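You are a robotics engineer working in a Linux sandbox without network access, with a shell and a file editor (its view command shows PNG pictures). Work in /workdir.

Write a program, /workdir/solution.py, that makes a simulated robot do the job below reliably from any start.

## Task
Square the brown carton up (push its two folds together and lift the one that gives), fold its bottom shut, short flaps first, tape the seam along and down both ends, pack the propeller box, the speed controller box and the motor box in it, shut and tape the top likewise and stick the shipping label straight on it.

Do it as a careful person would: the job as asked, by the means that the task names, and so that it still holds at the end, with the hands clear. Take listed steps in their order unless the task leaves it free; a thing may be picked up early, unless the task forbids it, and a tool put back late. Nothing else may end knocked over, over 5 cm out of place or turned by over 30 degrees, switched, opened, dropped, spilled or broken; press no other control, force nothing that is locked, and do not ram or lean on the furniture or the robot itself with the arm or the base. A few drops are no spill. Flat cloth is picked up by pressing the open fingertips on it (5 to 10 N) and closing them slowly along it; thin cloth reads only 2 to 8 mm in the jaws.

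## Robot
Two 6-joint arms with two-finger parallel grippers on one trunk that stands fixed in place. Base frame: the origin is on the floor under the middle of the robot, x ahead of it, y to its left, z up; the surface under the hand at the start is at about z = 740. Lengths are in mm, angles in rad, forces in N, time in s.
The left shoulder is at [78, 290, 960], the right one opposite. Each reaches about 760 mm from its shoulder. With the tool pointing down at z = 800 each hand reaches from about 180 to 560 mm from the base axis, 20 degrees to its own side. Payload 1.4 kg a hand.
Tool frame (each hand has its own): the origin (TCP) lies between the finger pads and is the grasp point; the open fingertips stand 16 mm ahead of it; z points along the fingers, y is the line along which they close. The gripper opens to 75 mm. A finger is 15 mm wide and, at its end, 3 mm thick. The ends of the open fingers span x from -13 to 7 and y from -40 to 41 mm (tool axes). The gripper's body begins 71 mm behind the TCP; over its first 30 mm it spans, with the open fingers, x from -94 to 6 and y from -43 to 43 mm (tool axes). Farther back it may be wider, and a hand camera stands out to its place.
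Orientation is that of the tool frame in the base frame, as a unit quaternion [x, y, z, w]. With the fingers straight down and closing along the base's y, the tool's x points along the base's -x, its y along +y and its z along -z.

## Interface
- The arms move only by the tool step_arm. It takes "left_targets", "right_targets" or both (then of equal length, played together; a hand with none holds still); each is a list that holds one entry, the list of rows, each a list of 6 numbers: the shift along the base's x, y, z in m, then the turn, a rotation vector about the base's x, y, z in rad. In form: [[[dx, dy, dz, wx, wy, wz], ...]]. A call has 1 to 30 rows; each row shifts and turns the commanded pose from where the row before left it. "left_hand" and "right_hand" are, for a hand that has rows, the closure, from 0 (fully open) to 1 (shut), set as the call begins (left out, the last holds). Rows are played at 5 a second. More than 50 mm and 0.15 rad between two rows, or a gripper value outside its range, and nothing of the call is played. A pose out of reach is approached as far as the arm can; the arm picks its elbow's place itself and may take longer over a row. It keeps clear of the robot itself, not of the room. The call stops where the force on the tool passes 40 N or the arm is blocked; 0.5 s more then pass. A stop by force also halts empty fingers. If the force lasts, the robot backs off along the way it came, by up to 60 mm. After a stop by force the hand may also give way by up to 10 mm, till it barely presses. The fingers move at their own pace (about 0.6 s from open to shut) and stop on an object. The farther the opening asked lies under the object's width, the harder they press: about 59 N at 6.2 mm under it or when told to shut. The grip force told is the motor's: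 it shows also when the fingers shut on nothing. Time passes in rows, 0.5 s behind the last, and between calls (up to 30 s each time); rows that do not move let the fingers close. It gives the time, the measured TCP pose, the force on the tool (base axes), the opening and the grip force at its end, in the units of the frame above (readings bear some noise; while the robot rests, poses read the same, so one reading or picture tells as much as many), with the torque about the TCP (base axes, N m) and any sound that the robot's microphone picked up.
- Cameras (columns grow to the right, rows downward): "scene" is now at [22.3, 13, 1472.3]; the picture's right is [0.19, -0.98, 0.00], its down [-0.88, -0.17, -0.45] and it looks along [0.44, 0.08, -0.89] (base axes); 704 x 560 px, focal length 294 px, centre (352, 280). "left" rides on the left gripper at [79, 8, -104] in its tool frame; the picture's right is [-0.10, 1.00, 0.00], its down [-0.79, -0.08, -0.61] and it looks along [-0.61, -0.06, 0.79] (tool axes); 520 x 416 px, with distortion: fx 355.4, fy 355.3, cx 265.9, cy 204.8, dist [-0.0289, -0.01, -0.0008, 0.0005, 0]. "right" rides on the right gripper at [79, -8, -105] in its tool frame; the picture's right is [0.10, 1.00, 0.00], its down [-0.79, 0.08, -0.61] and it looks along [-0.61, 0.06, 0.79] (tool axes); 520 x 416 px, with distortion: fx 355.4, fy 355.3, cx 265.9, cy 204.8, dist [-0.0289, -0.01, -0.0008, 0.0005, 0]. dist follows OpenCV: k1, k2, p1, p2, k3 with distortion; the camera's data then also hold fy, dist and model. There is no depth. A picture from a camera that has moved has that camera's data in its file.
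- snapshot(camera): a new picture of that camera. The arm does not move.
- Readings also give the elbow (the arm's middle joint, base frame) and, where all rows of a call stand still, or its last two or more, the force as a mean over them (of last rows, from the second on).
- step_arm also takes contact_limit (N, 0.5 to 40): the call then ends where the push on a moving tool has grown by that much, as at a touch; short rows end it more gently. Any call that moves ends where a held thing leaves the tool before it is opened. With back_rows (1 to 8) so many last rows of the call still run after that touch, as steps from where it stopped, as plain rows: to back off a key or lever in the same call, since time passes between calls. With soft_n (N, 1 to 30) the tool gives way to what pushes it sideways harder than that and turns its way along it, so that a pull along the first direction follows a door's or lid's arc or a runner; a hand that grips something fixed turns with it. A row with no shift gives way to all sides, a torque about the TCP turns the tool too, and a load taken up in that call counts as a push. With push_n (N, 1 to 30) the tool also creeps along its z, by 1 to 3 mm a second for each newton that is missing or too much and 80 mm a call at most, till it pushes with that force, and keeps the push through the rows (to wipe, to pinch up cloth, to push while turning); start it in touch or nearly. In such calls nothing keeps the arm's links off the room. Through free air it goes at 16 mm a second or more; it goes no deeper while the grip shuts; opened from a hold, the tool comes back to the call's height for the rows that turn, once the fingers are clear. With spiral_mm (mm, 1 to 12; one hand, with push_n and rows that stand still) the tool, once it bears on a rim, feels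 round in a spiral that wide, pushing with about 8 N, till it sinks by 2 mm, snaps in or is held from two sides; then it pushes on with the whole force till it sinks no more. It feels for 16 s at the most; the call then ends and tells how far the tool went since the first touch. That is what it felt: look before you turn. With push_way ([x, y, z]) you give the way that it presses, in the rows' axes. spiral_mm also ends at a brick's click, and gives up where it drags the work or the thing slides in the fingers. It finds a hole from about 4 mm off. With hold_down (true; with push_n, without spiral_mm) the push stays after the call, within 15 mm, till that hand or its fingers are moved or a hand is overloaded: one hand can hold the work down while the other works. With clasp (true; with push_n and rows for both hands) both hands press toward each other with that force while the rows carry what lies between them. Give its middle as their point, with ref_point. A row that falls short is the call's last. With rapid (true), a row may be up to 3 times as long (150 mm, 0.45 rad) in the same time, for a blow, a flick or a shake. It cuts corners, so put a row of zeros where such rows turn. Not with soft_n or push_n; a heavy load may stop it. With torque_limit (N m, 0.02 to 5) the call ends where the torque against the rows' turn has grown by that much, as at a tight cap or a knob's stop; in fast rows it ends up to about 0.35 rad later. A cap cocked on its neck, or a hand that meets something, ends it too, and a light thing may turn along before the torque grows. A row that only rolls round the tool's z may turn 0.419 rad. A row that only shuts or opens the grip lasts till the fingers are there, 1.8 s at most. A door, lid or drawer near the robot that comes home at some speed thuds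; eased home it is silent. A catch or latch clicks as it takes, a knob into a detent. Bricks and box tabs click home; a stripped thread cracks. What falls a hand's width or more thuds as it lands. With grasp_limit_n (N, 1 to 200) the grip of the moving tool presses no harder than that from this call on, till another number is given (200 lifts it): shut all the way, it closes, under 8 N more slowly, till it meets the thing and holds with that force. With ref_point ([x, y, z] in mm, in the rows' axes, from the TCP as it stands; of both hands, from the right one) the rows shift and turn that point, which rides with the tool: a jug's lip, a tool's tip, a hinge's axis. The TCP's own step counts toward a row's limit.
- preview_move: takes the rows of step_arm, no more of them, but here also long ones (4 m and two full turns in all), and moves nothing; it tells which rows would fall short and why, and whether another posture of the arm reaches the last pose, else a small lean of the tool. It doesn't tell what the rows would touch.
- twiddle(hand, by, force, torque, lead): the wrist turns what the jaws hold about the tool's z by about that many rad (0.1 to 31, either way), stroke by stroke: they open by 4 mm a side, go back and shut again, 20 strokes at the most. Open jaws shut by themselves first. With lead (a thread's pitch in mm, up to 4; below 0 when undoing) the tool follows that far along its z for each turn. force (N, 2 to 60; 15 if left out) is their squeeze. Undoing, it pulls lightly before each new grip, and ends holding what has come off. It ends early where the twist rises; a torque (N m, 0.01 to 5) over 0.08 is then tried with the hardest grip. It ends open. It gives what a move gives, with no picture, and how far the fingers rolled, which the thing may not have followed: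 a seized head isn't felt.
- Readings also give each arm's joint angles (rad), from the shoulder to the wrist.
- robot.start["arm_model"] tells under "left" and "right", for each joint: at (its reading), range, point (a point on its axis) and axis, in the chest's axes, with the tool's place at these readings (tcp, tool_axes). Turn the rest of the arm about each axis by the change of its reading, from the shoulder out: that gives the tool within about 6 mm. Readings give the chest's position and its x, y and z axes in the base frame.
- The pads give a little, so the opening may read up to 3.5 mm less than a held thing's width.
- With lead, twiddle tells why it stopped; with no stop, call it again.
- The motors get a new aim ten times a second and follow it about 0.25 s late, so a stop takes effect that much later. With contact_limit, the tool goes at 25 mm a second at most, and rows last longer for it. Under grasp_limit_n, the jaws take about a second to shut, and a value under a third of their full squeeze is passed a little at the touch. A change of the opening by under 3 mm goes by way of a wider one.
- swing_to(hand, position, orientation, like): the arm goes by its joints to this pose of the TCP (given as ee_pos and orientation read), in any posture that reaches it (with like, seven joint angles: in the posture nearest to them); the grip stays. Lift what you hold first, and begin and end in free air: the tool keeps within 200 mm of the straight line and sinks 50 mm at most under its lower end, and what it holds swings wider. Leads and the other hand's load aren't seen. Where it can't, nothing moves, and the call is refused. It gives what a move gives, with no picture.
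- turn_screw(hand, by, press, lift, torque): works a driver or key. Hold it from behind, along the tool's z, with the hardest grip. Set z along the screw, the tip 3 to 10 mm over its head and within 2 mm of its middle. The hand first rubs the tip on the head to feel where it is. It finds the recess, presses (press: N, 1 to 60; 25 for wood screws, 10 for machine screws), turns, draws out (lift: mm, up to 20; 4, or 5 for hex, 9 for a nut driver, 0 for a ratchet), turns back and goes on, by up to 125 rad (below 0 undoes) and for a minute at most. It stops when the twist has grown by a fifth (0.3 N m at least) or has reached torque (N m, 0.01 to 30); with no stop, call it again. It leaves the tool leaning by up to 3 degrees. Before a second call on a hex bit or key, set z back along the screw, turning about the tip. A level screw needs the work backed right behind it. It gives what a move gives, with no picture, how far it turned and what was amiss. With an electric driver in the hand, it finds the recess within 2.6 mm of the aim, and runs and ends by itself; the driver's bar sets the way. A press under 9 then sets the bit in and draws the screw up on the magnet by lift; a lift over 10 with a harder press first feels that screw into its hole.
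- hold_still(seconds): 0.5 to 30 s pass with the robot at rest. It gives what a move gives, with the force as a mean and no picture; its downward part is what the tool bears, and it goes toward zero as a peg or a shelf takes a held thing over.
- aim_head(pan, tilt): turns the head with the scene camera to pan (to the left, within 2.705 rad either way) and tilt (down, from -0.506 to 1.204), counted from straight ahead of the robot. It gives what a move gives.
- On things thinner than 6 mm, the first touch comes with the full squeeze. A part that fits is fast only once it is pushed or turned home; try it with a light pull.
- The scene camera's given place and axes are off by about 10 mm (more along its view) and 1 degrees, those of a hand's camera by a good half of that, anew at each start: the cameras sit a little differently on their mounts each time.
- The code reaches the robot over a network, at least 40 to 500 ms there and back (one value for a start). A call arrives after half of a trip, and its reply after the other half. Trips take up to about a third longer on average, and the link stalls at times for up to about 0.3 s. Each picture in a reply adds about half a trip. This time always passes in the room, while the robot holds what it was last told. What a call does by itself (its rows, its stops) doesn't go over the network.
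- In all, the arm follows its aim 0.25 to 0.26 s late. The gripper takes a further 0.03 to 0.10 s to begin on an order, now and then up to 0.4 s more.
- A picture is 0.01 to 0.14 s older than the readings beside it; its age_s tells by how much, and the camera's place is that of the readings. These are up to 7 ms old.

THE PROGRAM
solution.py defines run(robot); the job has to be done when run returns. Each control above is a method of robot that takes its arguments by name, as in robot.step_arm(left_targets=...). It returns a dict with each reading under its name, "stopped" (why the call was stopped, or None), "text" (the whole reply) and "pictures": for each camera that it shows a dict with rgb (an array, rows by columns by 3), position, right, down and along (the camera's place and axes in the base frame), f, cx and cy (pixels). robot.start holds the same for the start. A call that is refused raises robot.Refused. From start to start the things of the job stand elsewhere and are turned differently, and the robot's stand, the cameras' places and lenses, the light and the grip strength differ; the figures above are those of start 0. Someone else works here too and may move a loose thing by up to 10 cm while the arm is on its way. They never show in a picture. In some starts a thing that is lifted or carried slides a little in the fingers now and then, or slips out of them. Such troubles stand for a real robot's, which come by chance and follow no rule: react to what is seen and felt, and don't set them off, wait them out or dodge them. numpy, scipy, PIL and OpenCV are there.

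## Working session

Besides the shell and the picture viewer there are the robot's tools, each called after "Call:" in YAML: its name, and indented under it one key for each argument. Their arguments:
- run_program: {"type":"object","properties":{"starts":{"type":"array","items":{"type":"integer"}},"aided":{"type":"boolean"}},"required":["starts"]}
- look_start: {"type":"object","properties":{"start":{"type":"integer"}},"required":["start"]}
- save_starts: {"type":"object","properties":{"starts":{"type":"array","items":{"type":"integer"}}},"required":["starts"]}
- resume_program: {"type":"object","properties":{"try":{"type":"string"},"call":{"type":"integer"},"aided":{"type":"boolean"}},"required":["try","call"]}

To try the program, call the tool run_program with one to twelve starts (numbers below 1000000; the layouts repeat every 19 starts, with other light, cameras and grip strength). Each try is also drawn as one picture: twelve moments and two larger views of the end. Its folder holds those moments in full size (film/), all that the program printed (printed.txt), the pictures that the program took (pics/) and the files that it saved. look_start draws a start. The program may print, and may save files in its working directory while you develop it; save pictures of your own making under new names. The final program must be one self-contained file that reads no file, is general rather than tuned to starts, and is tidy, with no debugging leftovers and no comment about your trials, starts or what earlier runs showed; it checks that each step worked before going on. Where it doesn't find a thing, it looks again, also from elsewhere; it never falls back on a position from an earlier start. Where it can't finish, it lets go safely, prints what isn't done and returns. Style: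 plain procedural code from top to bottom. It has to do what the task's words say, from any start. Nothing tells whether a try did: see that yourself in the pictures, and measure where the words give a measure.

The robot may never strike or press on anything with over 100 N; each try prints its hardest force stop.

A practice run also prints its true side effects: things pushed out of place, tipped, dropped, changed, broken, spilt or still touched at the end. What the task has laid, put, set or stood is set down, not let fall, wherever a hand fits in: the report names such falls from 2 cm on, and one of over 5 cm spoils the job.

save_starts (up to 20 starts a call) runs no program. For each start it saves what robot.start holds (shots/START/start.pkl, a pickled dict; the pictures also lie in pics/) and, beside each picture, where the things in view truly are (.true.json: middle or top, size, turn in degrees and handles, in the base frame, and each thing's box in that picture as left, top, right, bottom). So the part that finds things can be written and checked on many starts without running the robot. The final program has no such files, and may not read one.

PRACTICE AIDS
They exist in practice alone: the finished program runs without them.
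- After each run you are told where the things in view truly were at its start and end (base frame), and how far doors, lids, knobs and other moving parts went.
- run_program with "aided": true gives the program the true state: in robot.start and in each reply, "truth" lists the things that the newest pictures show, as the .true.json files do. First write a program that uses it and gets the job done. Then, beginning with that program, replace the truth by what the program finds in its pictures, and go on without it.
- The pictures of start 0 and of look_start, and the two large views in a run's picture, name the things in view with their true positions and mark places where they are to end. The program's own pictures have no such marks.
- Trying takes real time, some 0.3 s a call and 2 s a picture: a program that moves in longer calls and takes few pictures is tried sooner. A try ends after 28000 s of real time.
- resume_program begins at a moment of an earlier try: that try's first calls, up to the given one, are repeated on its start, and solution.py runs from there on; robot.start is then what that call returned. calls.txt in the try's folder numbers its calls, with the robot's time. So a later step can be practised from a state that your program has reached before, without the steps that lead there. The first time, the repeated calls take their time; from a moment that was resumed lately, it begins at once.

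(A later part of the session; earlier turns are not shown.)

```bash
cd /workdir; ls; ls dev runs; cat dev/lib2.py
```

```text
__pycache__
dev
pics
runs
shots
solution.py
start0
dev:
cal1.py
cal2.py
cal3.py
crop.py
devcal.py
e1.py
e2.py
e3.py
e4.py
edge.py
kin.py
last.sh
lib0.py
lib1.py
lib2.py
mk.sh
mont.py
viz.py

runs:
002_start0
003_start0
004_start0
005_start0
006_start0
006_start1
006_start5
007_start0
007_start1
008_start0
import cv2, pickle, json
np.set_printoptions(precision=1,suppress=True,linewidth=200)
HANDS=('left','right')
_out=open('out.txt','w')
def log(*a): print(*a,file=_out,flush=True)
KP=np.array([80,80,80,10,10,10.]); DRAG=np.array([.2,1.0,.9,1.0,.9,.9])*DEG
TIP=np.array([-3,0,16.]); ZERO=np.zeros(3); G=np.array([0,0,-9.81])
class S: pass
def rv(R): return Rot.from_matrix(R).as_rotvec()
def rm(w): return Rot.from_rotvec(w).as_matrix()
def frame(z,x=None,y=None):
    z=np.array(z,float); z/=np.linalg.norm(z)
    if x is not None:
        x=np.array(x,float); x-=z*(x@z); x/=np.linalg.norm(x); return np.c_[x,np.cross(z,x),z]
    y=np.array(y,float); y-=z*(y@z); y/=np.linalg.norm(y); return np.c_[np.cross(y,z),y,z]
def torque(h,q,point,F):
    p,R,pts,ax=chain(h,q); return (np.cross(p+R@point-pts,F)*ax).sum(1)/1000
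def grav(h,q):
    p,R,pts,ax=chain(h,q); t=np.zeros(6)
    for m,c,n in [(1.24,(pts[1]+pts[2])/2,2),(0.85,(pts[2]+pts[3])/2,3),(0.46,(pts[3]+pts[4])/2,4),(0.35,pts[4],5),(0.75,pts[4]+70*R[:,2],6)]:
        t[:n]+=(np.cross(c-pts[:n],m*G)*ax[:n]).sum(1)/1000
    return t
def truefk(h,q,F=ZERO):
    m=S.cal[h]; mass,com=S.load[h]
    t=grav(h,q)+torque(h,q,com,mass*G)-torque(h,q,S.ref[h],F)
    p,R=fk(h,q+m['off']+m['flex']*t); Rb=rm(m['base'][3:]); b=np.array([60,-300*SIDE[h],960])
    return Rb@(p-b)+b+m['base'][:3],Rb@R
def solve(h,p,R,F=ZERO):
    p=p-R@S.ref[h]; pa,Ra=p,R
    for _ in range(3):
        q,mg=ik(h,pa,Ra); pt,Rt=truefk(h,q,F); pa=pa+p-pt; Ra=R@Rt.T@Ra
    return ik(h,pa,Ra)
def joints(h): return q6(S.r[h+'_joint angles'])
def where(h):
    p,R=truefk(h,joints(h),S.goal[h][2]); return p+R@S.ref[h],R
def init(robot,start=0):
    S.robot=robot; S.r=robot.start; S.log=[]; S.truth={t['name']:t for t in robot.start.get('truth',[])}
    S.cal={h:{k:np.array(v) for k,v in DEVCAL[start][h].items()} for h in HANDS}
    S.load={h:(0,ZERO) for h in HANDS}; S.ref={h:ZERO for h in HANDS}; S.goal={h:(0,0,ZERO) for h in HANDS}
    S.qc={}; S.qd={}; S.lag={}; S.trim={}
    for h in HANDS: resync(h)
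    S.log.append(('start',{},{k:v for k,v in S.r.items() if k not in('pictures','text')},dict(S.qc)))
def save(): 
    st={k:getattr(S,k) for k in ('load','ref','goal','qc','qd','lag','trim')}
    S.log[-1]=S.log[-1]+(pickle.dumps(st),)
def restore(path,n):
    for k,v in pickle.loads(pickle.load(open(path,'rb'))[n][-1]).items(): setattr(S,k,v)
def resync(h):
    S.qc[h]=joints(h); S.qd[h]=joints(h); S.lag[h]=np.zeros(6); S.trim[h]=np.zeros(6); S.goal[h]=(0,0,ZERO); S.goal[h]=(*where(h),ZERO)
def ref(h,point):
    p,R,F=S.goal[h]; S.goal[h]=(p+R@(point-S.ref[h]),R,F); S.ref[h]=np.array(point,float)
def call(name,**kw):
    r=getattr(S.robot,name)(**kw)
    if 'left_ee_pos' in r: S.r=r
    S.log.append((name,kw,{k:v for k,v in r.items() if k!='pictures'},dict(S.qc))); save()
    pickle.dump(S.log,open('log.pkl','wb'))
    return r
def felt(h):
    q=joints(h); mass,com=S.load[h]; t=KP*(S.qc[h]-q-DRAG*S.lag[h])+torque(h,q,com,mass*G)
    A=np.array([torque(h,q,S.ref[h],e) for e in np.eye(3)]).T; w=1/np.array([.3,1.2,1.2,.2,.2,.2])
    return np.linalg.lstsq(A*w[:,None],t*w,rcond=None)[0]
def show(h,tag=''):
    p,R=where(h); pg,Rg,F=S.goal[h]
    log('%3d %5.0f'%(len(S.log)-1,S.r['time']),tag,h[0],pg.round(0),'e',p-pg,rv(R@Rg.T)/DEG,'push',felt(h),'w%.0f'%S.r[h+'_width'],(S.r['stopped'] or '')[:90])
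def command(h,q,F):
    S.lag[h]=np.clip(S.lag[h]+(q-S.qd[h])/(.25*DEG),-1,1); S.qd[h]=q; mass,com=S.load[h]
    return q+DRAG*S.lag[h]+S.trim[h]+(torque(h,q,S.ref[h],F)-torque(h,q,com,mass*G))/KP
def play(paths,tag='',quiet=False,still=1,**kw):
    n=max(len(v) for v in paths.values())+still
    cmds={h:[S.qc[h]]+[command(h,*v[min(i,len(v)-1)]) for i in range(n)] for h,v in paths.items()}
    seq={h:[c[0]] for h,c in cmds.items()}
    for i in range(n):
        m=1
        for h,c in cmds.items():
            a,b=fk(h,c[i]),fk(h,c[i+1]); m=max(m,int(np.ceil(max(np.linalg.norm(a[0]-b[0])/46,np.linalg.norm(rv(a[1]@b[1].T))/.14))))
        for h,c in cmds.items(): seq[h]+=[c[i]+(c[i+1]-c[i])*(k+1)/m for k in range(m)]
    n=len(seq[h])-1
    for i in range(0,n,30):
        a={}
        for h,c in seq.items():
            c=[np.clip(q,LO+.01,HI-.01) for q in c[i:i+31]]; P=[fk(h,q) for q in c]; S.qc[h]=c[-1]
            a[h+'_targets']=[[[float(x) for x in np.r_[(p1-p0)/1000,rv(R1@R0.T)]] for (p0,R0),(p1,R1) in zip(P,P[1:])]]
        r=call('step_arm',**a,**kw)
        if r['stopped']:
            for h in paths: show(h,tag); resync(h)
            save(); return r['stopped']
    if not quiet:
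        for h in paths: show(h,tag)
def full(h,g,cur):
    return (cur[0] if g[0] is None else np.array(g[0],float),cur[1] if len(g)<2 or g[1] is None else g[1],np.array(g[2],float) if len(g)>2 else ZERO)
def go(step=30,astep=0.11,fstep=2.,**kw):
    goals={h:kw.pop(h) for h in HANDS if h in kw}; goals={h:(g if isinstance(g,list) else [g]) for h,g in goals.items()}
    paths={h:[] for h in goals}; worst={h:(9,0) for h in goals}
    for k in range(max(len(g) for g in goals.values())):
        nxt={h:full(h,g[min(k,len(g)-1)],S.goal[h]) for h,g in goals.items()}
        n=int(max(1,*[np.ceil(max(np.linalg.norm(nxt[h][0]-S.goal[h][0])/step,np.linalg.norm(rv(nxt[h][1]@S.goal[h][1].T))/astep,np.linalg.norm(nxt[h][2]-S.goal[h][2])/fstep)) for h in goals]))
        for h in goals:
            (p0,R0,F0),(p1,R1,F1)=S.goal[h],nxt[h]; w=rv(R1@R0.T)
            for t in np.arange(1,n+1)/n:
                F=F0+(F1-F0)*t; q,mg=solve(h,p0+(p1-p0)*t,rm(w*t)@R0,F); paths[h].append((q,F))
                if mg<worst[h][0]: worst[h]=(mg,q)
            S.goal[h]=nxt[h]
    for h,(mg,q) in worst.items():
        if mg<0: log('   !! unreachable',h,round(mg,2),q/DEG)
    return play(paths,**kw)
def jgo(step=40,astep=0.13,**kw):
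    goals={h:kw.pop(h) for h in HANDS if h in kw}; paths={}
    for h,g in goals.items():
        S.goal[h]=g=full(h,g,S.goal[h]); q0=S.qd[h]; q1,mg=solve(h,*g)
        if mg<0: log('   !! unreachable',h,round(mg,2),q1/DEG)
        P=[fk(h,q0+(q1-q0)*t) for t in np.linspace(0,1,9)]
        n=int(1+8*max(max(np.linalg.norm(a[0]-b[0])/step,np.linalg.norm(rv(a[1]@b[1].T))/astep) for a,b in zip(P,P[1:])))
        paths[h]=[(q0+(q1-q0)*(i+1)/n,g[2]) for i in range(n)]
    return play(paths,**kw)
def grip(h,c,n=4,**kw): return play({h:[(S.qd[h],S.goal[h][2])]},still=n,tag='grip',**{h+'_hand':c},**kw)
def snap(cam,name=None):
    r=call('snapshot',camera=cam); p=dict(r['pictures'][cam])
    if name:
        cv2.imwrite(name+'.png',p['rgb'][:,:,::-1]); d={k:(v.tolist() if hasattr(v,'tolist') else v) for k,v in p.items() if k!='rgb'}
        json.dump(d,open(name+'.json','w'))
    S.truth={t['name']:t for t in r.get('truth',[])}
    return p
def tr(*keys):
    out=[]
    for n,t in S.truth.items():
        if any(k in n+'$' for k in keys):
            n=n.replace('brown carton ','').replace(' flap','')
            out.append('%s=%s'%(n,t['now']) if 'now' in t else '%s %s y%s t%s'%(n,t.get('centre',t.get('top')),t.get('yaw'),t.get('tilt')))
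    log('    T:','; '.join(sorted(out)))
```

```bash
cd /workdir; cat dev/kin.py; cat dev/devcal.py; cat dev/e4.py; cat dev/mk.sh
```

```text
import numpy as np
from scipy.spatial.transform import Rotation as Rot
DEG=np.pi/180
def Rx(a): c,s=np.cos(a),np.sin(a); return np.array([[1,0,0],[0,c,-s],[0,s,c]])
def Ry(a): c,s=np.cos(a),np.sin(a); return np.array([[c,0,s],[0,1,0],[-s,0,c]])
def Rz(a): c,s=np.cos(a),np.sin(a); return np.array([[c,-s,0],[s,c,0],[0,0,1]])
DOWN=np.diag([-1.,1.,-1.])
SIDE={'left':-1,'right':1}
UPPER,FORE,BEND,WRIST=264.0,252.2,0.2402,74.0
TOOL=np.array([44.0,0,166.3])
LO=np.array([-2.58309,-1.53589,0.03491,-1.53589,0.03491,-2.05949])
HI=np.array([3.01942,2.05949,3.05433,1.53589,3.10669,2.05949])
def chain(h,q):
    s=SIDE[h]; Y=Rz(s*q[0]); b=np.array([60.,-300.*s,960.])
    d=lambda a: Y@np.array([np.sin(a),0,np.cos(a)])
    p2=b+20*Y[:,0]; p3=p2+UPPER*d(q[1]); p4=p3+FORE*d(q[1]+q[2]-BEND)
    R4=Y@Ry(q[1]+q[2]+q[3]); p5=p4+WRIST*R4[:,2]
    R=R4@Rx(s*(q[4]-np.pi/2))@Rz(s*q[5])
    pts=np.array([b,p2,p3,p4,p5,p5]); ax=np.array([[0,0,s],Y[:,1],Y[:,1],Y[:,1],s*R4[:,0],s*R[:,2]])
    return p5+R@TOOL,R,pts,ax
def fk(h,q): return chain(h,q)[:2]
def jac(h,q):
    p,R,pts,ax=chain(h,q)
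    return np.vstack([np.cross(ax,p-pts).T/1000,ax.T])
def ik(h,p,R):
    s=SIDE[h]; w=np.asarray(p,float)-R@TOOL-np.array([60.,-300.*s,960.])
    psi=np.arctan2(w[1],w[0]); M=Rz(-psi)@R
    a=np.arcsin(np.clip(-M[1,2],-1,1)); th=np.arctan2(M[0,2],M[2,2]); b=np.arctan2(M[1,0],M[1,1])
    th=(th+0.6)%(2*np.pi)-0.6
    r=np.hypot(w[0],w[1])-20-WRIST*np.sin(th); z=w[2]-WRIST*np.cos(th)
    D=np.hypot(r,z); c=(D*D-UPPER**2-FORE**2)/(2*UPPER*FORE)
    e=np.arccos(np.clip(c,-1,1))
    q2=np.arctan2(r,z)-np.arctan2(FORE*np.sin(e),UPPER+FORE*np.cos(e))
    q=np.array([s*psi,q2,e+BEND,th-q2-e-BEND,s*a+np.pi/2,s*b])
    margin=min(np.min(q-LO),np.min(HI-q),(UPPER+FORE-D)/100)
    return q,margin
def q6(q7): return np.array([q7[i] for i in (0,1,3,4,5,6)],float)
DEVCAL={0: {'left': {'off': [0.0031301217535547646, 0.004310535226192718, 0.022281351815386603, -0.031230361303862548, 0.007532997465886868, 0.018996985044529624], 'cam': [7.30340954563962, -1.1084560911333161, -7.3703123925395, -0.003426316168836491, -0.0084506594031513, -0.002255423153250944], 'flex': [8.936525683781021e-24, -7.697352328204326e-05, -0.00034430721345085424, 0.003355788058266175, 0.01943390834617307, -9.595805172855758e-22], 'lash': [0.0, 0.0, 0.0, 0.0, 0.0, 0.0], 'dq': [0.0, 0.0, 0.0, 0.0, 0.0, 0.0], 'base': [-4.2797572900420935, 1.1774437560294293, -0.5256212215780194, 0.0005567420859046704, -0.025076954330748552, -0.0013905906673915033], 'gain': [0.0, 0.0, 0.0, 0.0, 0.0, 0.0], 'f': [0.0, 0.0, 0.0], 'play': [0.0018753254548038083, 8.110924908163194e-23, -6.796590995728954e-23, 0.0025045049297516718, 0.00040956204012733644, 0.0028061629324725727], 'len': [0.0, 0.0, 0.0, 0.0, 0.0], 'bias': [0.0]}, 'right': {'off': [0.001218048678020007, -0.00837854604742178, -0.0005917549999191453, 0.02783599020898691, -0.009191625100701595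, 0.01339289974078394], 'cam': [1.3294282220320621, -4.788289968175511, 2.8831217068409942, -0.0033971565288559193, -0.0047131963307334495, 0.004928609148081272], 'flex': [-1.1196902923443208e-22, 0.0012784606076623808, 0.0005547617814740362, 0.0109946900282541, 0.018079920336022317, 1.3856051117466944e-21], 'lash': [0.0, 0.0, 0.0, 0.0, 0.0, 0.0], 'dq': [0.0, 0.0, 0.0, 0.0, 0.0, 0.0], 'base': [7.727237815206461, -1.4945549351601977, -2.213874176417531, -0.0026436014711146995, -0.006527011902879092, 0.0005410343861986017], 'gain': [0.0, 0.0, 0.0, 0.0, 0.0, 0.0], 'f': [0.0, 0.0, 0.0], 'play': [0.0007316164435205835, 0.0031047337999618105, 7.174038741036621e-23, -0.00035029657250500314, -0.002059391583206278, -0.0008156400960627048], 'len': [0.0, 0.0, 0.0, 0.0, 0.0], 'bias': [0.0]}, 'scene': [-5.928382837646372, -13.637674146088804, -17.9171139300671, -0.01146135938531052, 0.007625518070416527, 0.009183744342789473]}, 1: {'left': {'off': [0.0010444256426967139, 0.02701054489654918, 0.0065233736099804636, 0.05093562451347762, 0.03463604944537225, -0.004628770727641859], 'cam': [0.09876180189633399, 4.574764003288696, 4.619336805481854, -0.002173444948421412, -0.007152052625635376, -0.0015456609169444352], 'flex': [-1.7240277348026444e-22, -0.002004364001852803, 0.00036973632888771303, -0.014107292818505363, 0.004700542834882329, 2.0424398270121937e-21], 'lash': [0.0, 0.0, 0.0, 0.0, 0.0, 0.0], 'dq': [0.0, 0.0, 0.0, 0.0, 0.0, 0.0], 'base': [5.342065291259143, -1.4529353202566655, 1.2157937689019034, 0.008981348268445847, -0.00832244244875635, -0.00046380251792305294], 'gain': [0.0, 0.0, 0.0, 0.0, 0.0, 0.0], 'f': [0.0, 0.0, 0.0], 'play': [0.0026481624826901647, -5.80964605610983e-23, 3.061676341232734e-22, 2.88247948216622e-05, 0.002336333123803158, 0.0010884106501935836], 'len':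 [0.0, 0.0, 0.0, 0.0, 0.0], 'bias': [0.0]}, 'right': {'off': [-0.005529051521819167, 0.01011037561905362, 0.0012297899812696962, 0.0029403563268660935, -0.016316186026597426, 0.04836343853837898], 'cam': [4.616708937383224, -0.1962848110397492, -4.447554843206935, 0.011892428034822463, 0.00791976597249142, 0.007585906290912967], 'flex': [-1.0873128170567707e-22, 0.00031900482387845175, -0.00011185890050564074, 0.007357204842113822, 0.008663696441333751, -6.2699047360957815e-22], 'lash': [0.0, 0.0, 0.0, 0.0, 0.0, 0.0], 'dq': [0.0, 0.0, 0.0, 0.0, 0.0, 0.0], 'base': [-0.8725583531019936, -3.236785847188457, 0.5366870375115488, 0.002218805828918553, -0.013566277322888488, -0.002457112780153606], 'gain': [0.0, 0.0, 0.0, 0.0, 0.0, 0.0], 'f': [0.0, 0.0, 0.0], 'play': [0.0022302316639773723, -1.5679135252053435e-22, -1.071407706604083e-22, 0.00035964898070708353, 0.0009524382482631967, 0.00045873458904065255], 'len': [0.0, 0.0, 0.0, 0.0, 0.0], 'bias': [0.0]}, 'scene': [-1.8681002954360604, 5.0974372064439875, -9.494276880884168, -0.002635716030920273, -0.0035311450654645273, 0.013624642034631429]}}
def RL(a): return Rx(-a*DEG)@Ry(-25*DEG)@DOWN   # pointing to -y
def RR(a): return Rx(a*DEG)@Ry(-25*DEG)@DOWN    # pointing to +y
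def look(n):
    snap('scene',n); tr('wall','carton$'); 
def run(robot):
    init(robot)
    call('aim_head',pan=-0.3,tilt=1.1)
    for h in HANDS: ref(h,TIP)
    k=0
    for al,ar,zl,zr in ((-17,-17,741,742),(-17,-27,741,742),(10,-27,741,742),(10,10,743,750)):
        jgo(left=([365,45,800],RL(al)),right=([365,-345,800],RR(ar)),left_hand=1,right_hand=1)
        go(left=([365,40,zl],),right=([365,-340,zr],),step=12)
        go(left=([365,28,zl],None,[0,-2,0]),right=([365,-328,zr],None,[0,2,0]),step=4)
        snap('left','l%d'%k); snap('right','r%d'%k)
        for F in (10,20,28):
            if go(left=(None,None,[0,-F,0]),right=(None,None,[0,F,0]),still=3): break
            look('a%d_%d'%(k,F))
            if S.truth['brown carton back wall']['now']<173: return
        go(left=(None,None),right=(None,None))
        go(left=([365,40,zl],),right=([365,-340,zr],),step=6)
        go(left=([365,45,800],),right=([365,-345,800],),step=12); k+=1
#!/bin/bash
cd /workdir; cat dev/kin.py dev/devcal.py dev/lib2.py "$@" > solution.py; python3 -m py_compile solution.py; date
```

View /workdir/start0/pics/000_scene.png

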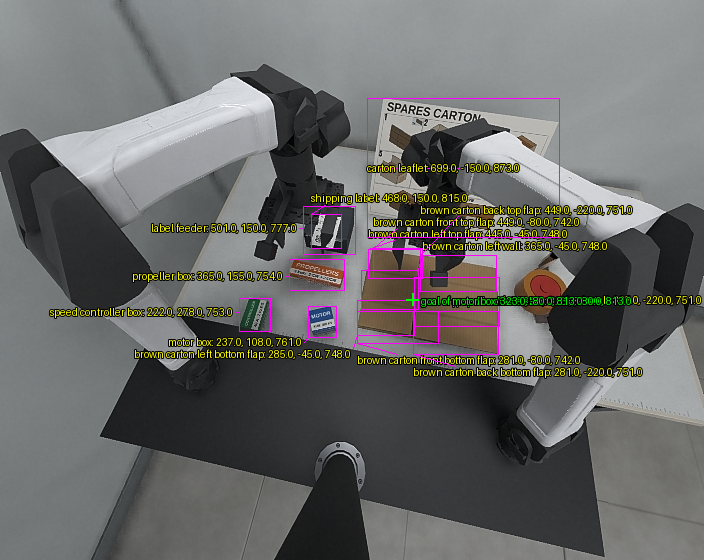

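```bash
cd /workdir; ls runs/*/ | head -150; cat runs/008_start0/out.txt; ls pics /tmp/*.png
```

```text
runs/002_start0/:
calls.txt
feed0.png
feed1.png
feed2.png
film
film.png
gun0.png
gun1.png
gun2.png
gun3.png
gun4.png
gun5.png
leaf0.png
leaf1.png
leaf2.png
leaf3.png
pics
printed.txt
scene.png
solution.py

runs/003_start0/:
calls.txt
film
film.png
g0.json
g0.png
g1.json
g1.png
g2.json
g2.png
g3.json
g3.png
g4.json
g4.png
g5.json
g5.png
g6.json
g6.png
g7.json
g7.png
l0.json
l0.png
l1.json
l1.png
l2.json
l2.png
l3.json
l3.png
l4.json
l4.png
l5.json
l5.png
l6.json
l6.png
log.pkl
pics
printed.txt
s0.json
s0.png
s1.json
s1.png
s2.json
s2.png
s3.json
s3.png
solution.py

runs/004_start0/:
a0.json
a0.png
a1.json
a1.png
a2.json
a2.png
a3.json
a3.png
a4.json
a4.png
a5.json
a5.png
a6.json
a6.png
a7.json
a7.png
a8.json
a8.png
a9.json
a9.png
b0.json
b0.png
calls.txt
film
film.png
l0.json
l0.png
l1.json
l1.png
log.pkl
out.txt
pics
printed.txt
r0.json
r0.png
r1.json
r1.png
solution.py

runs/005_start0/:
a1.json
a1.png
a2.json
a2.png
a3.json
a3.png
a4.json
a4.png
a5.json
a5.png
a6.json
a6.png
a7.json
a7.png
a8.json
a8.png
a9.json
a9.png
b0.json
b0.png
calls.txt
film
film.png
l0.json
l0.png
l1.json
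l1.png
log.pkl
out.txt
pics
printed.txt
r0.json
r0.png
r1.json
r1.png
solution.py

runs/006_start0/:
calls.txt
film
  2     5  l [365.  45. 800.] e [-2.6  0.  -3. ] [-0.1  0.4 -0.1] push [0.2 0.3 0.7] w0 
  2     5  r [ 365. -345.  800.] e [-3.4  0.5 -1. ] [-0.3  0.5  0.1] push [ 1.3 -1.2 -2.9] w0 
  3     7  l [365.  40. 741.] e [-0.9  2.4  5.5] [0.3 0.  0.2] push [ 0.4 -0.4 -1.8] w0 stopped in row 6 (right hand): the force on the tool passed its limit at 40 N (the reading
  3     7  r [ 365. -340.  742.] e [-6.9 -5.6  3.8] [-1.3  1.4 -0.5] push [ 3.   0.2 -4.6] w0 stopped in row 6 (right hand): the force on the tool passed its limit at 40 N (the reading
  4     9  l [365.  28. 741.] e [ 2.3 -3.8  7. ] [-1.  -0.   0.5] push [ 0.1 -2.4 -1.1] w0 
  4     9  r [ 365. -328.  742.] e [-5.2 -7.2  2.3] [-1.7  1.1 -0.7] push [ 1.6  3.1 -2.2] w0 
  7    13  l [365.  28. 741.] e [ 3.4 -3.9  8.1] [-0.8 -0.5  0.6] push [  0.3 -10.2  -2.1] w0 
  7    13  r [ 365. -328.  742.] e [-5.4 -8.4  2.8] [-2.5  1.2 -0.9] push [ 2.7 10.2 -5.8] w0 
    T: back wall=178.0; brown carton [365.0, -83.0, 742.0] y-90.0 t0; left wall=2.0
  9    17  l [365.  28. 741.] e [ 6.3  2.5 10.3] [ 1.  -1.3  0.2] push [  0.3 -20.9  -3.8] w0 stopped in row 8 (left hand): the arm was blocked (hand on something outside); the command
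  9    17  r [ 365. -328.  742.] e [ -6.5 -17.    6.2] [-5.   1.4 -1.4] push [ 3.8 21.6 -8.9] w0 stopped in row 8 (left hand): the arm was blocked (hand on something outside); the command
 10    18  l [367.  24. 748.] e [0.4 0.6 0.3] [ 0.2 -0.1  0. ] push [-0.  -0.  -0.2] w0 
 10    18  r [ 361. -334.  745.] e [-0.  -0.7  0.2] [-0.2 -0.  -0.1] push [ 0.1  0.  -0.4] w0 
 11    20  l [365.  40. 741.] e [  3.3 -12.2   5.2] [-1.9 -1.8 -0.3] push [ 1.   2.1 -3.6] w0 
 11    20  r [ 365. -340.  742.] e [-5.2  3.5  1.2] [-0.3  1.2  1. ] push [ 3.9 -4.  -9.3] w0 
 12    22  l [365.  45. 800.] e [-2.6 -5.3 -1.6] [-0.7  0.4 -0.1] push [ 1.   1.  -0.5] w0 
 12    22  r [ 365. -345.  800.] e [ 0.8  8.  -1.4] [ 1.6 -0.1  1. ] push [ 0.5 -2.4 -1.4] w0 
 13    23  l [365.  45. 800.] e [-2.5 -4.6 -0.9] [-0.8  0.4 -0.1] push [ 0.7  0.8 -0.2] w0 
 13    23  r [ 365. -345.  800.] e [-1.7  5.9 -5.2] [1.7 0.1 0. ] push [-0.7 -0.9  2.1] w0 
 14    26  l [365.  40. 741.] e [-0.7 -4.   4.4] [-1.1 -0.3  0.5] push [ 0.6  0.6 -1.7] w0 
 14    26  r [ 365. -340.  742.] e [-6.2  2.8  2.1] [-0.7  0.8  0.1] push [  5.4  -5.8 -11.1] w0 
 15    27  l [365.  28. 741.] e [ 0.6 -1.5  5.5] [-0.6 -0.3  0.6] push [ 0.2 -2.1 -1.4] w0 
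 15    27  r [ 365. -328.  742.] e [-5.  -6.8  2.8] [-2.2  1.1 -0.7] push [ 2.2  1.8 -4.1] w0 
 18    31  l [365.  28. 741.] e [ 1.4 -2.   6.4] [-0.4 -0.8  0.8] push [ 0.6 -9.8 -2.5] w0 
 18    31  r [ 365. -328.  742.] e [-5.3 -8.5  3.6] [-3.1  1.  -0.9] push [ 3.   9.3 -6.7] w0 
    T: back wall=178.0; brown carton [365.0, -82.0, 743.0] y-90.0 t1; left wall=2.0
 20    35  l [365.  28. 741.] e [4.2 5.1 8.6] [ 1.5 -1.5  0.4] push [  0.4 -20.7  -4.2] w0 stopped in row 8 (left hand): the arm was blocked (hand on something outside); the command
 20    35  r [ 365. -328.  742.] e [ -8.4 -16.3   6.7] [-5.4  1.4 -1.5] push [ 4.1 20.5 -9.6] w0 stopped in row 8 (left hand): the arm was blocked (hand on something outside); the command
 21    36  l [365.  26. 746.] e [0.4 0.6 0.3] [ 0.2 -0.1  0. ] push [-0.  -0.  -0.2] w0 
 21    36  r [ 360. -335.  744.] e [ 0.  -1.   0.6] [-0.4 -0.  -0. ] push [ 0.1  0.  -0.5] w0 
 22    38  l [365.  40. 741.] e [  1.8 -10.9   5.2] [-1.5 -1.3 -0.4] push [ 1.4  1.9 -3.8] w0 
 22    38  r [ 365. -340.  742.] e [-4.4  3.   2.1] [-0.6  1.1  1.4] push [ 3.9 -4.8 -8.3] w0 
 23    40  l [365.  45. 800.] e [-2.  -5.  -2.6] [-0.5  0.4  0.2] push [ 0.9  0.8 -0.1] w0 
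 23    40  r [ 365. -345.  800.] e [ 3.5  8.8 -0.8] [ 1.5 -0.5  1.3] push [ 1.1 -3.4 -2.8] w0 
 24    42  l [365.  45. 800.] e [-3.9 -5.3 -3.4] [-0.9  0.4 -0. ] push [-0.1  2.3  3. ] w0 
 24    42  r [ 365. -345.  800.] e [ 2.1  7.7 -2.3] [ 1.4 -0.3  1. ] push [ 0.5 -2.7 -1.6] w0 
 25    44  l [365.  40. 741.] e [-4.3 -4.6  3.8] [-1.2  0.8  0.5] push [ 1.7 -0.  -3.2] w0 
 25    44  r [ 365. -340.  742.] e [-3.2  3.7  2.5] [-0.2  0.2  0.2] push [ 4.4 -4.9 -9.2] w0 
 26    46  l [365.  28. 741.] e [-1.3 -2.   4. ] [-0.5  0.4  0.8] push [ 1.5 -2.7 -3.2] w0 
 26    46  r [ 365. -328.  742.] e [-3.9 -6.   2.4] [-2.   0.5 -0.6] push [ 1.7  1.7 -3.9] w0 
 29    50  l [365.  28. 741.] e [ 0.4 -2.4  4.8] [-0.2 -0.2  1.1] push [  1.5 -10.4  -3. ] w0 
 29    50  r [ 365. -328.  742.] e [-2.8 -6.8  3.5] [-2.7  0.2 -0.7] push [ 2.6  8.8 -6.8] w0 
    T: back wall=178.0; brown carton [365.0, -81.0, 743.0] y-89.0 t1; left wall=2.0
 31    53  l [365.  28. 741.] e [ 3.8 -2.1  6.6] [ 0.1 -1.2  1.7] push [  1.4 -20.2  -2.9] w0 
 31    53  r [ 365. -328.  742.] e [-3.2 -9.4  5.2] [-3.8  0.1 -1. ] push [  3.8  18.4 -10.5] w0 
    T: back wall=178.0; brown carton [365.0, -81.0, 743.0] y-89.0 t1; left wall=2.0
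 33    56  l [365.  28. 741.] e [5.2 8.6 4.8] [ 2.5 -1.6  2. ] push [  1.4 -29.6  -3.7] w0 stopped in row 5 (right hand): the arm was blocked (hand on something outside); the comman
 33    56  r [ 365. -328.  742.] e [ -7.4 -18.4   8.9] [-6.2  0.9 -1.6] push [  4.6  28.5 -12.3] w0 stopped in row 5 (right hand): the arm was blocked (hand on something outside); the comman
 34    57  l [363.  25. 746.] e [-0.1  0.6 -0.2] [0.2 0.  0.1] push [ 0.  -0.1 -0.1] w0 
 34    57  r [ 362. -333.  745.] e [ 0.  -0.9  0.5] [-0.3 -0.1 -0.1] push [ 0.1  0.  -0.5] w0 
 35    59  l [365.  40. 741.] e [  0.1 -12.5   4.6] [-2.3 -0.4 -0.7] push [0.6 2.2 0.1] w0 
 35    59  r [ 365. -340.  742.] e [-2.9  4.4  1.8] [-0.5  0.9  1.2] push [ 4.6 -5.7 -9.8] w0 
 36    61  l [365.  45. 800.] e [-1.5 -8.4  0.5] [-1.6  0.4 -0.6] push [0.2 1.6 1.1] w0 
 36    61  r [ 365. -345.  800.] e [ 3.2  8.8 -1.8] [ 1.5 -0.4  1. ] push [ 1.2 -3.5 -2.9] w0 
 37    64  l [365.  45. 800.] e [ 0.7 -6.5  1.5] [-1.2 -0.2 -0. ] push [0.  1.2 0.6] w0 
 37    64  r [ 365. -345.  800.] e [ 2.6  7.  -1.2] [ 1.4 -1.   0.1] push [-2.7 -1.8  3.6] w0 
 38    66  l [365.  40. 743.] e [-2.1 -3.6  2.3] [-1.   0.3  0.5] push [ 0.8  0.3 -1.4] w0 
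 38    66  r [ 365. -340.  750.] e [ 0.6  7.  -4.7] [ 1.9 -0.5 -0.8] push [-3.3 -1.5  5.3] w0 
 39    68  l [365.  28. 743.] e [ 0.6 -0.2  2.7] [-0.4 -0.2  1. ] push [ 0.4 -2.4 -1.7] w0 
 39    68  r [ 365. -328.  750.] e [ 1.4  1.9 -4.7] [ 0.7 -0.6 -1. ] push [-3.5  1.4  6.3] w0 
 42    71  l [365.  28. 743.] e [ 3.3 -0.4  4.1] [-0.1 -0.8  1.4] push [  0.5 -10.4  -1.9] w0 
 42    71  r [ 365. -328.  750.] e [ 1.9 -0.2 -4.7] [-0.2 -0.7 -1.4] push [-4.7  9.1  8.8] w0 
    T: back wall=178.0; brown carton [365.0, -79.0, 742.0] y-89.0 t0; left wall=2.0; right wall=2.0
 44    74  l [365.  28. 743.] e [5.8 0.3 4.8] [ 0.3 -1.6  2. ] push [  0.5 -20.   -1.4] w0 
 44    74  r [ 365. -328.  750.] e [ 1.9 -2.5 -5.4] [-1.2 -0.6 -1.9] push [-6.5 18.4 13.1] w0 
    T: back wall=178.0; brown carton [365.0, -79.0, 742.0] y-89.0 t0; left wall=2.0; right wall=2.0
 46    77  l [365.  28. 743.] e [7.  7.6 3.9] [ 2.2 -2.   1.9] push [  0.6 -28.9  -2.2] w0 stopped in row 6 (right hand): the arm was blocked (hand on something outside); the comman
 46    77  r [ 365. -328.  750.] e [  4.1 -14.3  -4.7] [-3.6 -1.1 -3.1] push [-5.5 29.2 11.2] w0 stopped in row 6 (right hand): the arm was blocked (hand on something outside); the comman
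 47    78  l [365.  24. 747.] e [ 0.4  3.7 -0.9] [0.6 0.  0.3] push [-0.3 -0.6 -0.1] w0 
 47    78  r [ 366. -325.  746.] e [-0.1 -0.9 -0.2] [-0.3  0.1 -0.1] push [-0.1  0.1  0.5] w0 
 48    80  l [365.  40. 743.] e [  1.8 -10.7   3.1] [-2.1 -0.5 -0.3] push [-0.2  2.   1.2] w0 
 48    80  r [ 365. -340.  750.] e [-0.6  9.1 -0.5] [1.4 0.4 1.2] push [-2.2 -3.2  5.6] w0 
 49    82  l [365.  45. 800.] e [-0.1 -7.   0.8] [-1.3  0.  -0. ] push [0.  1.5 1.1] w0 
 49    82  r [ 365. -345.  800.] e [-1.5 10.2  0.7] [1.5 0.2 1.2] push [-1.8 -3.3  3.8] w0 
/tmp/a.png
/tmp/all.png
/tmp/b.png
/tmp/z.png

pics:
```

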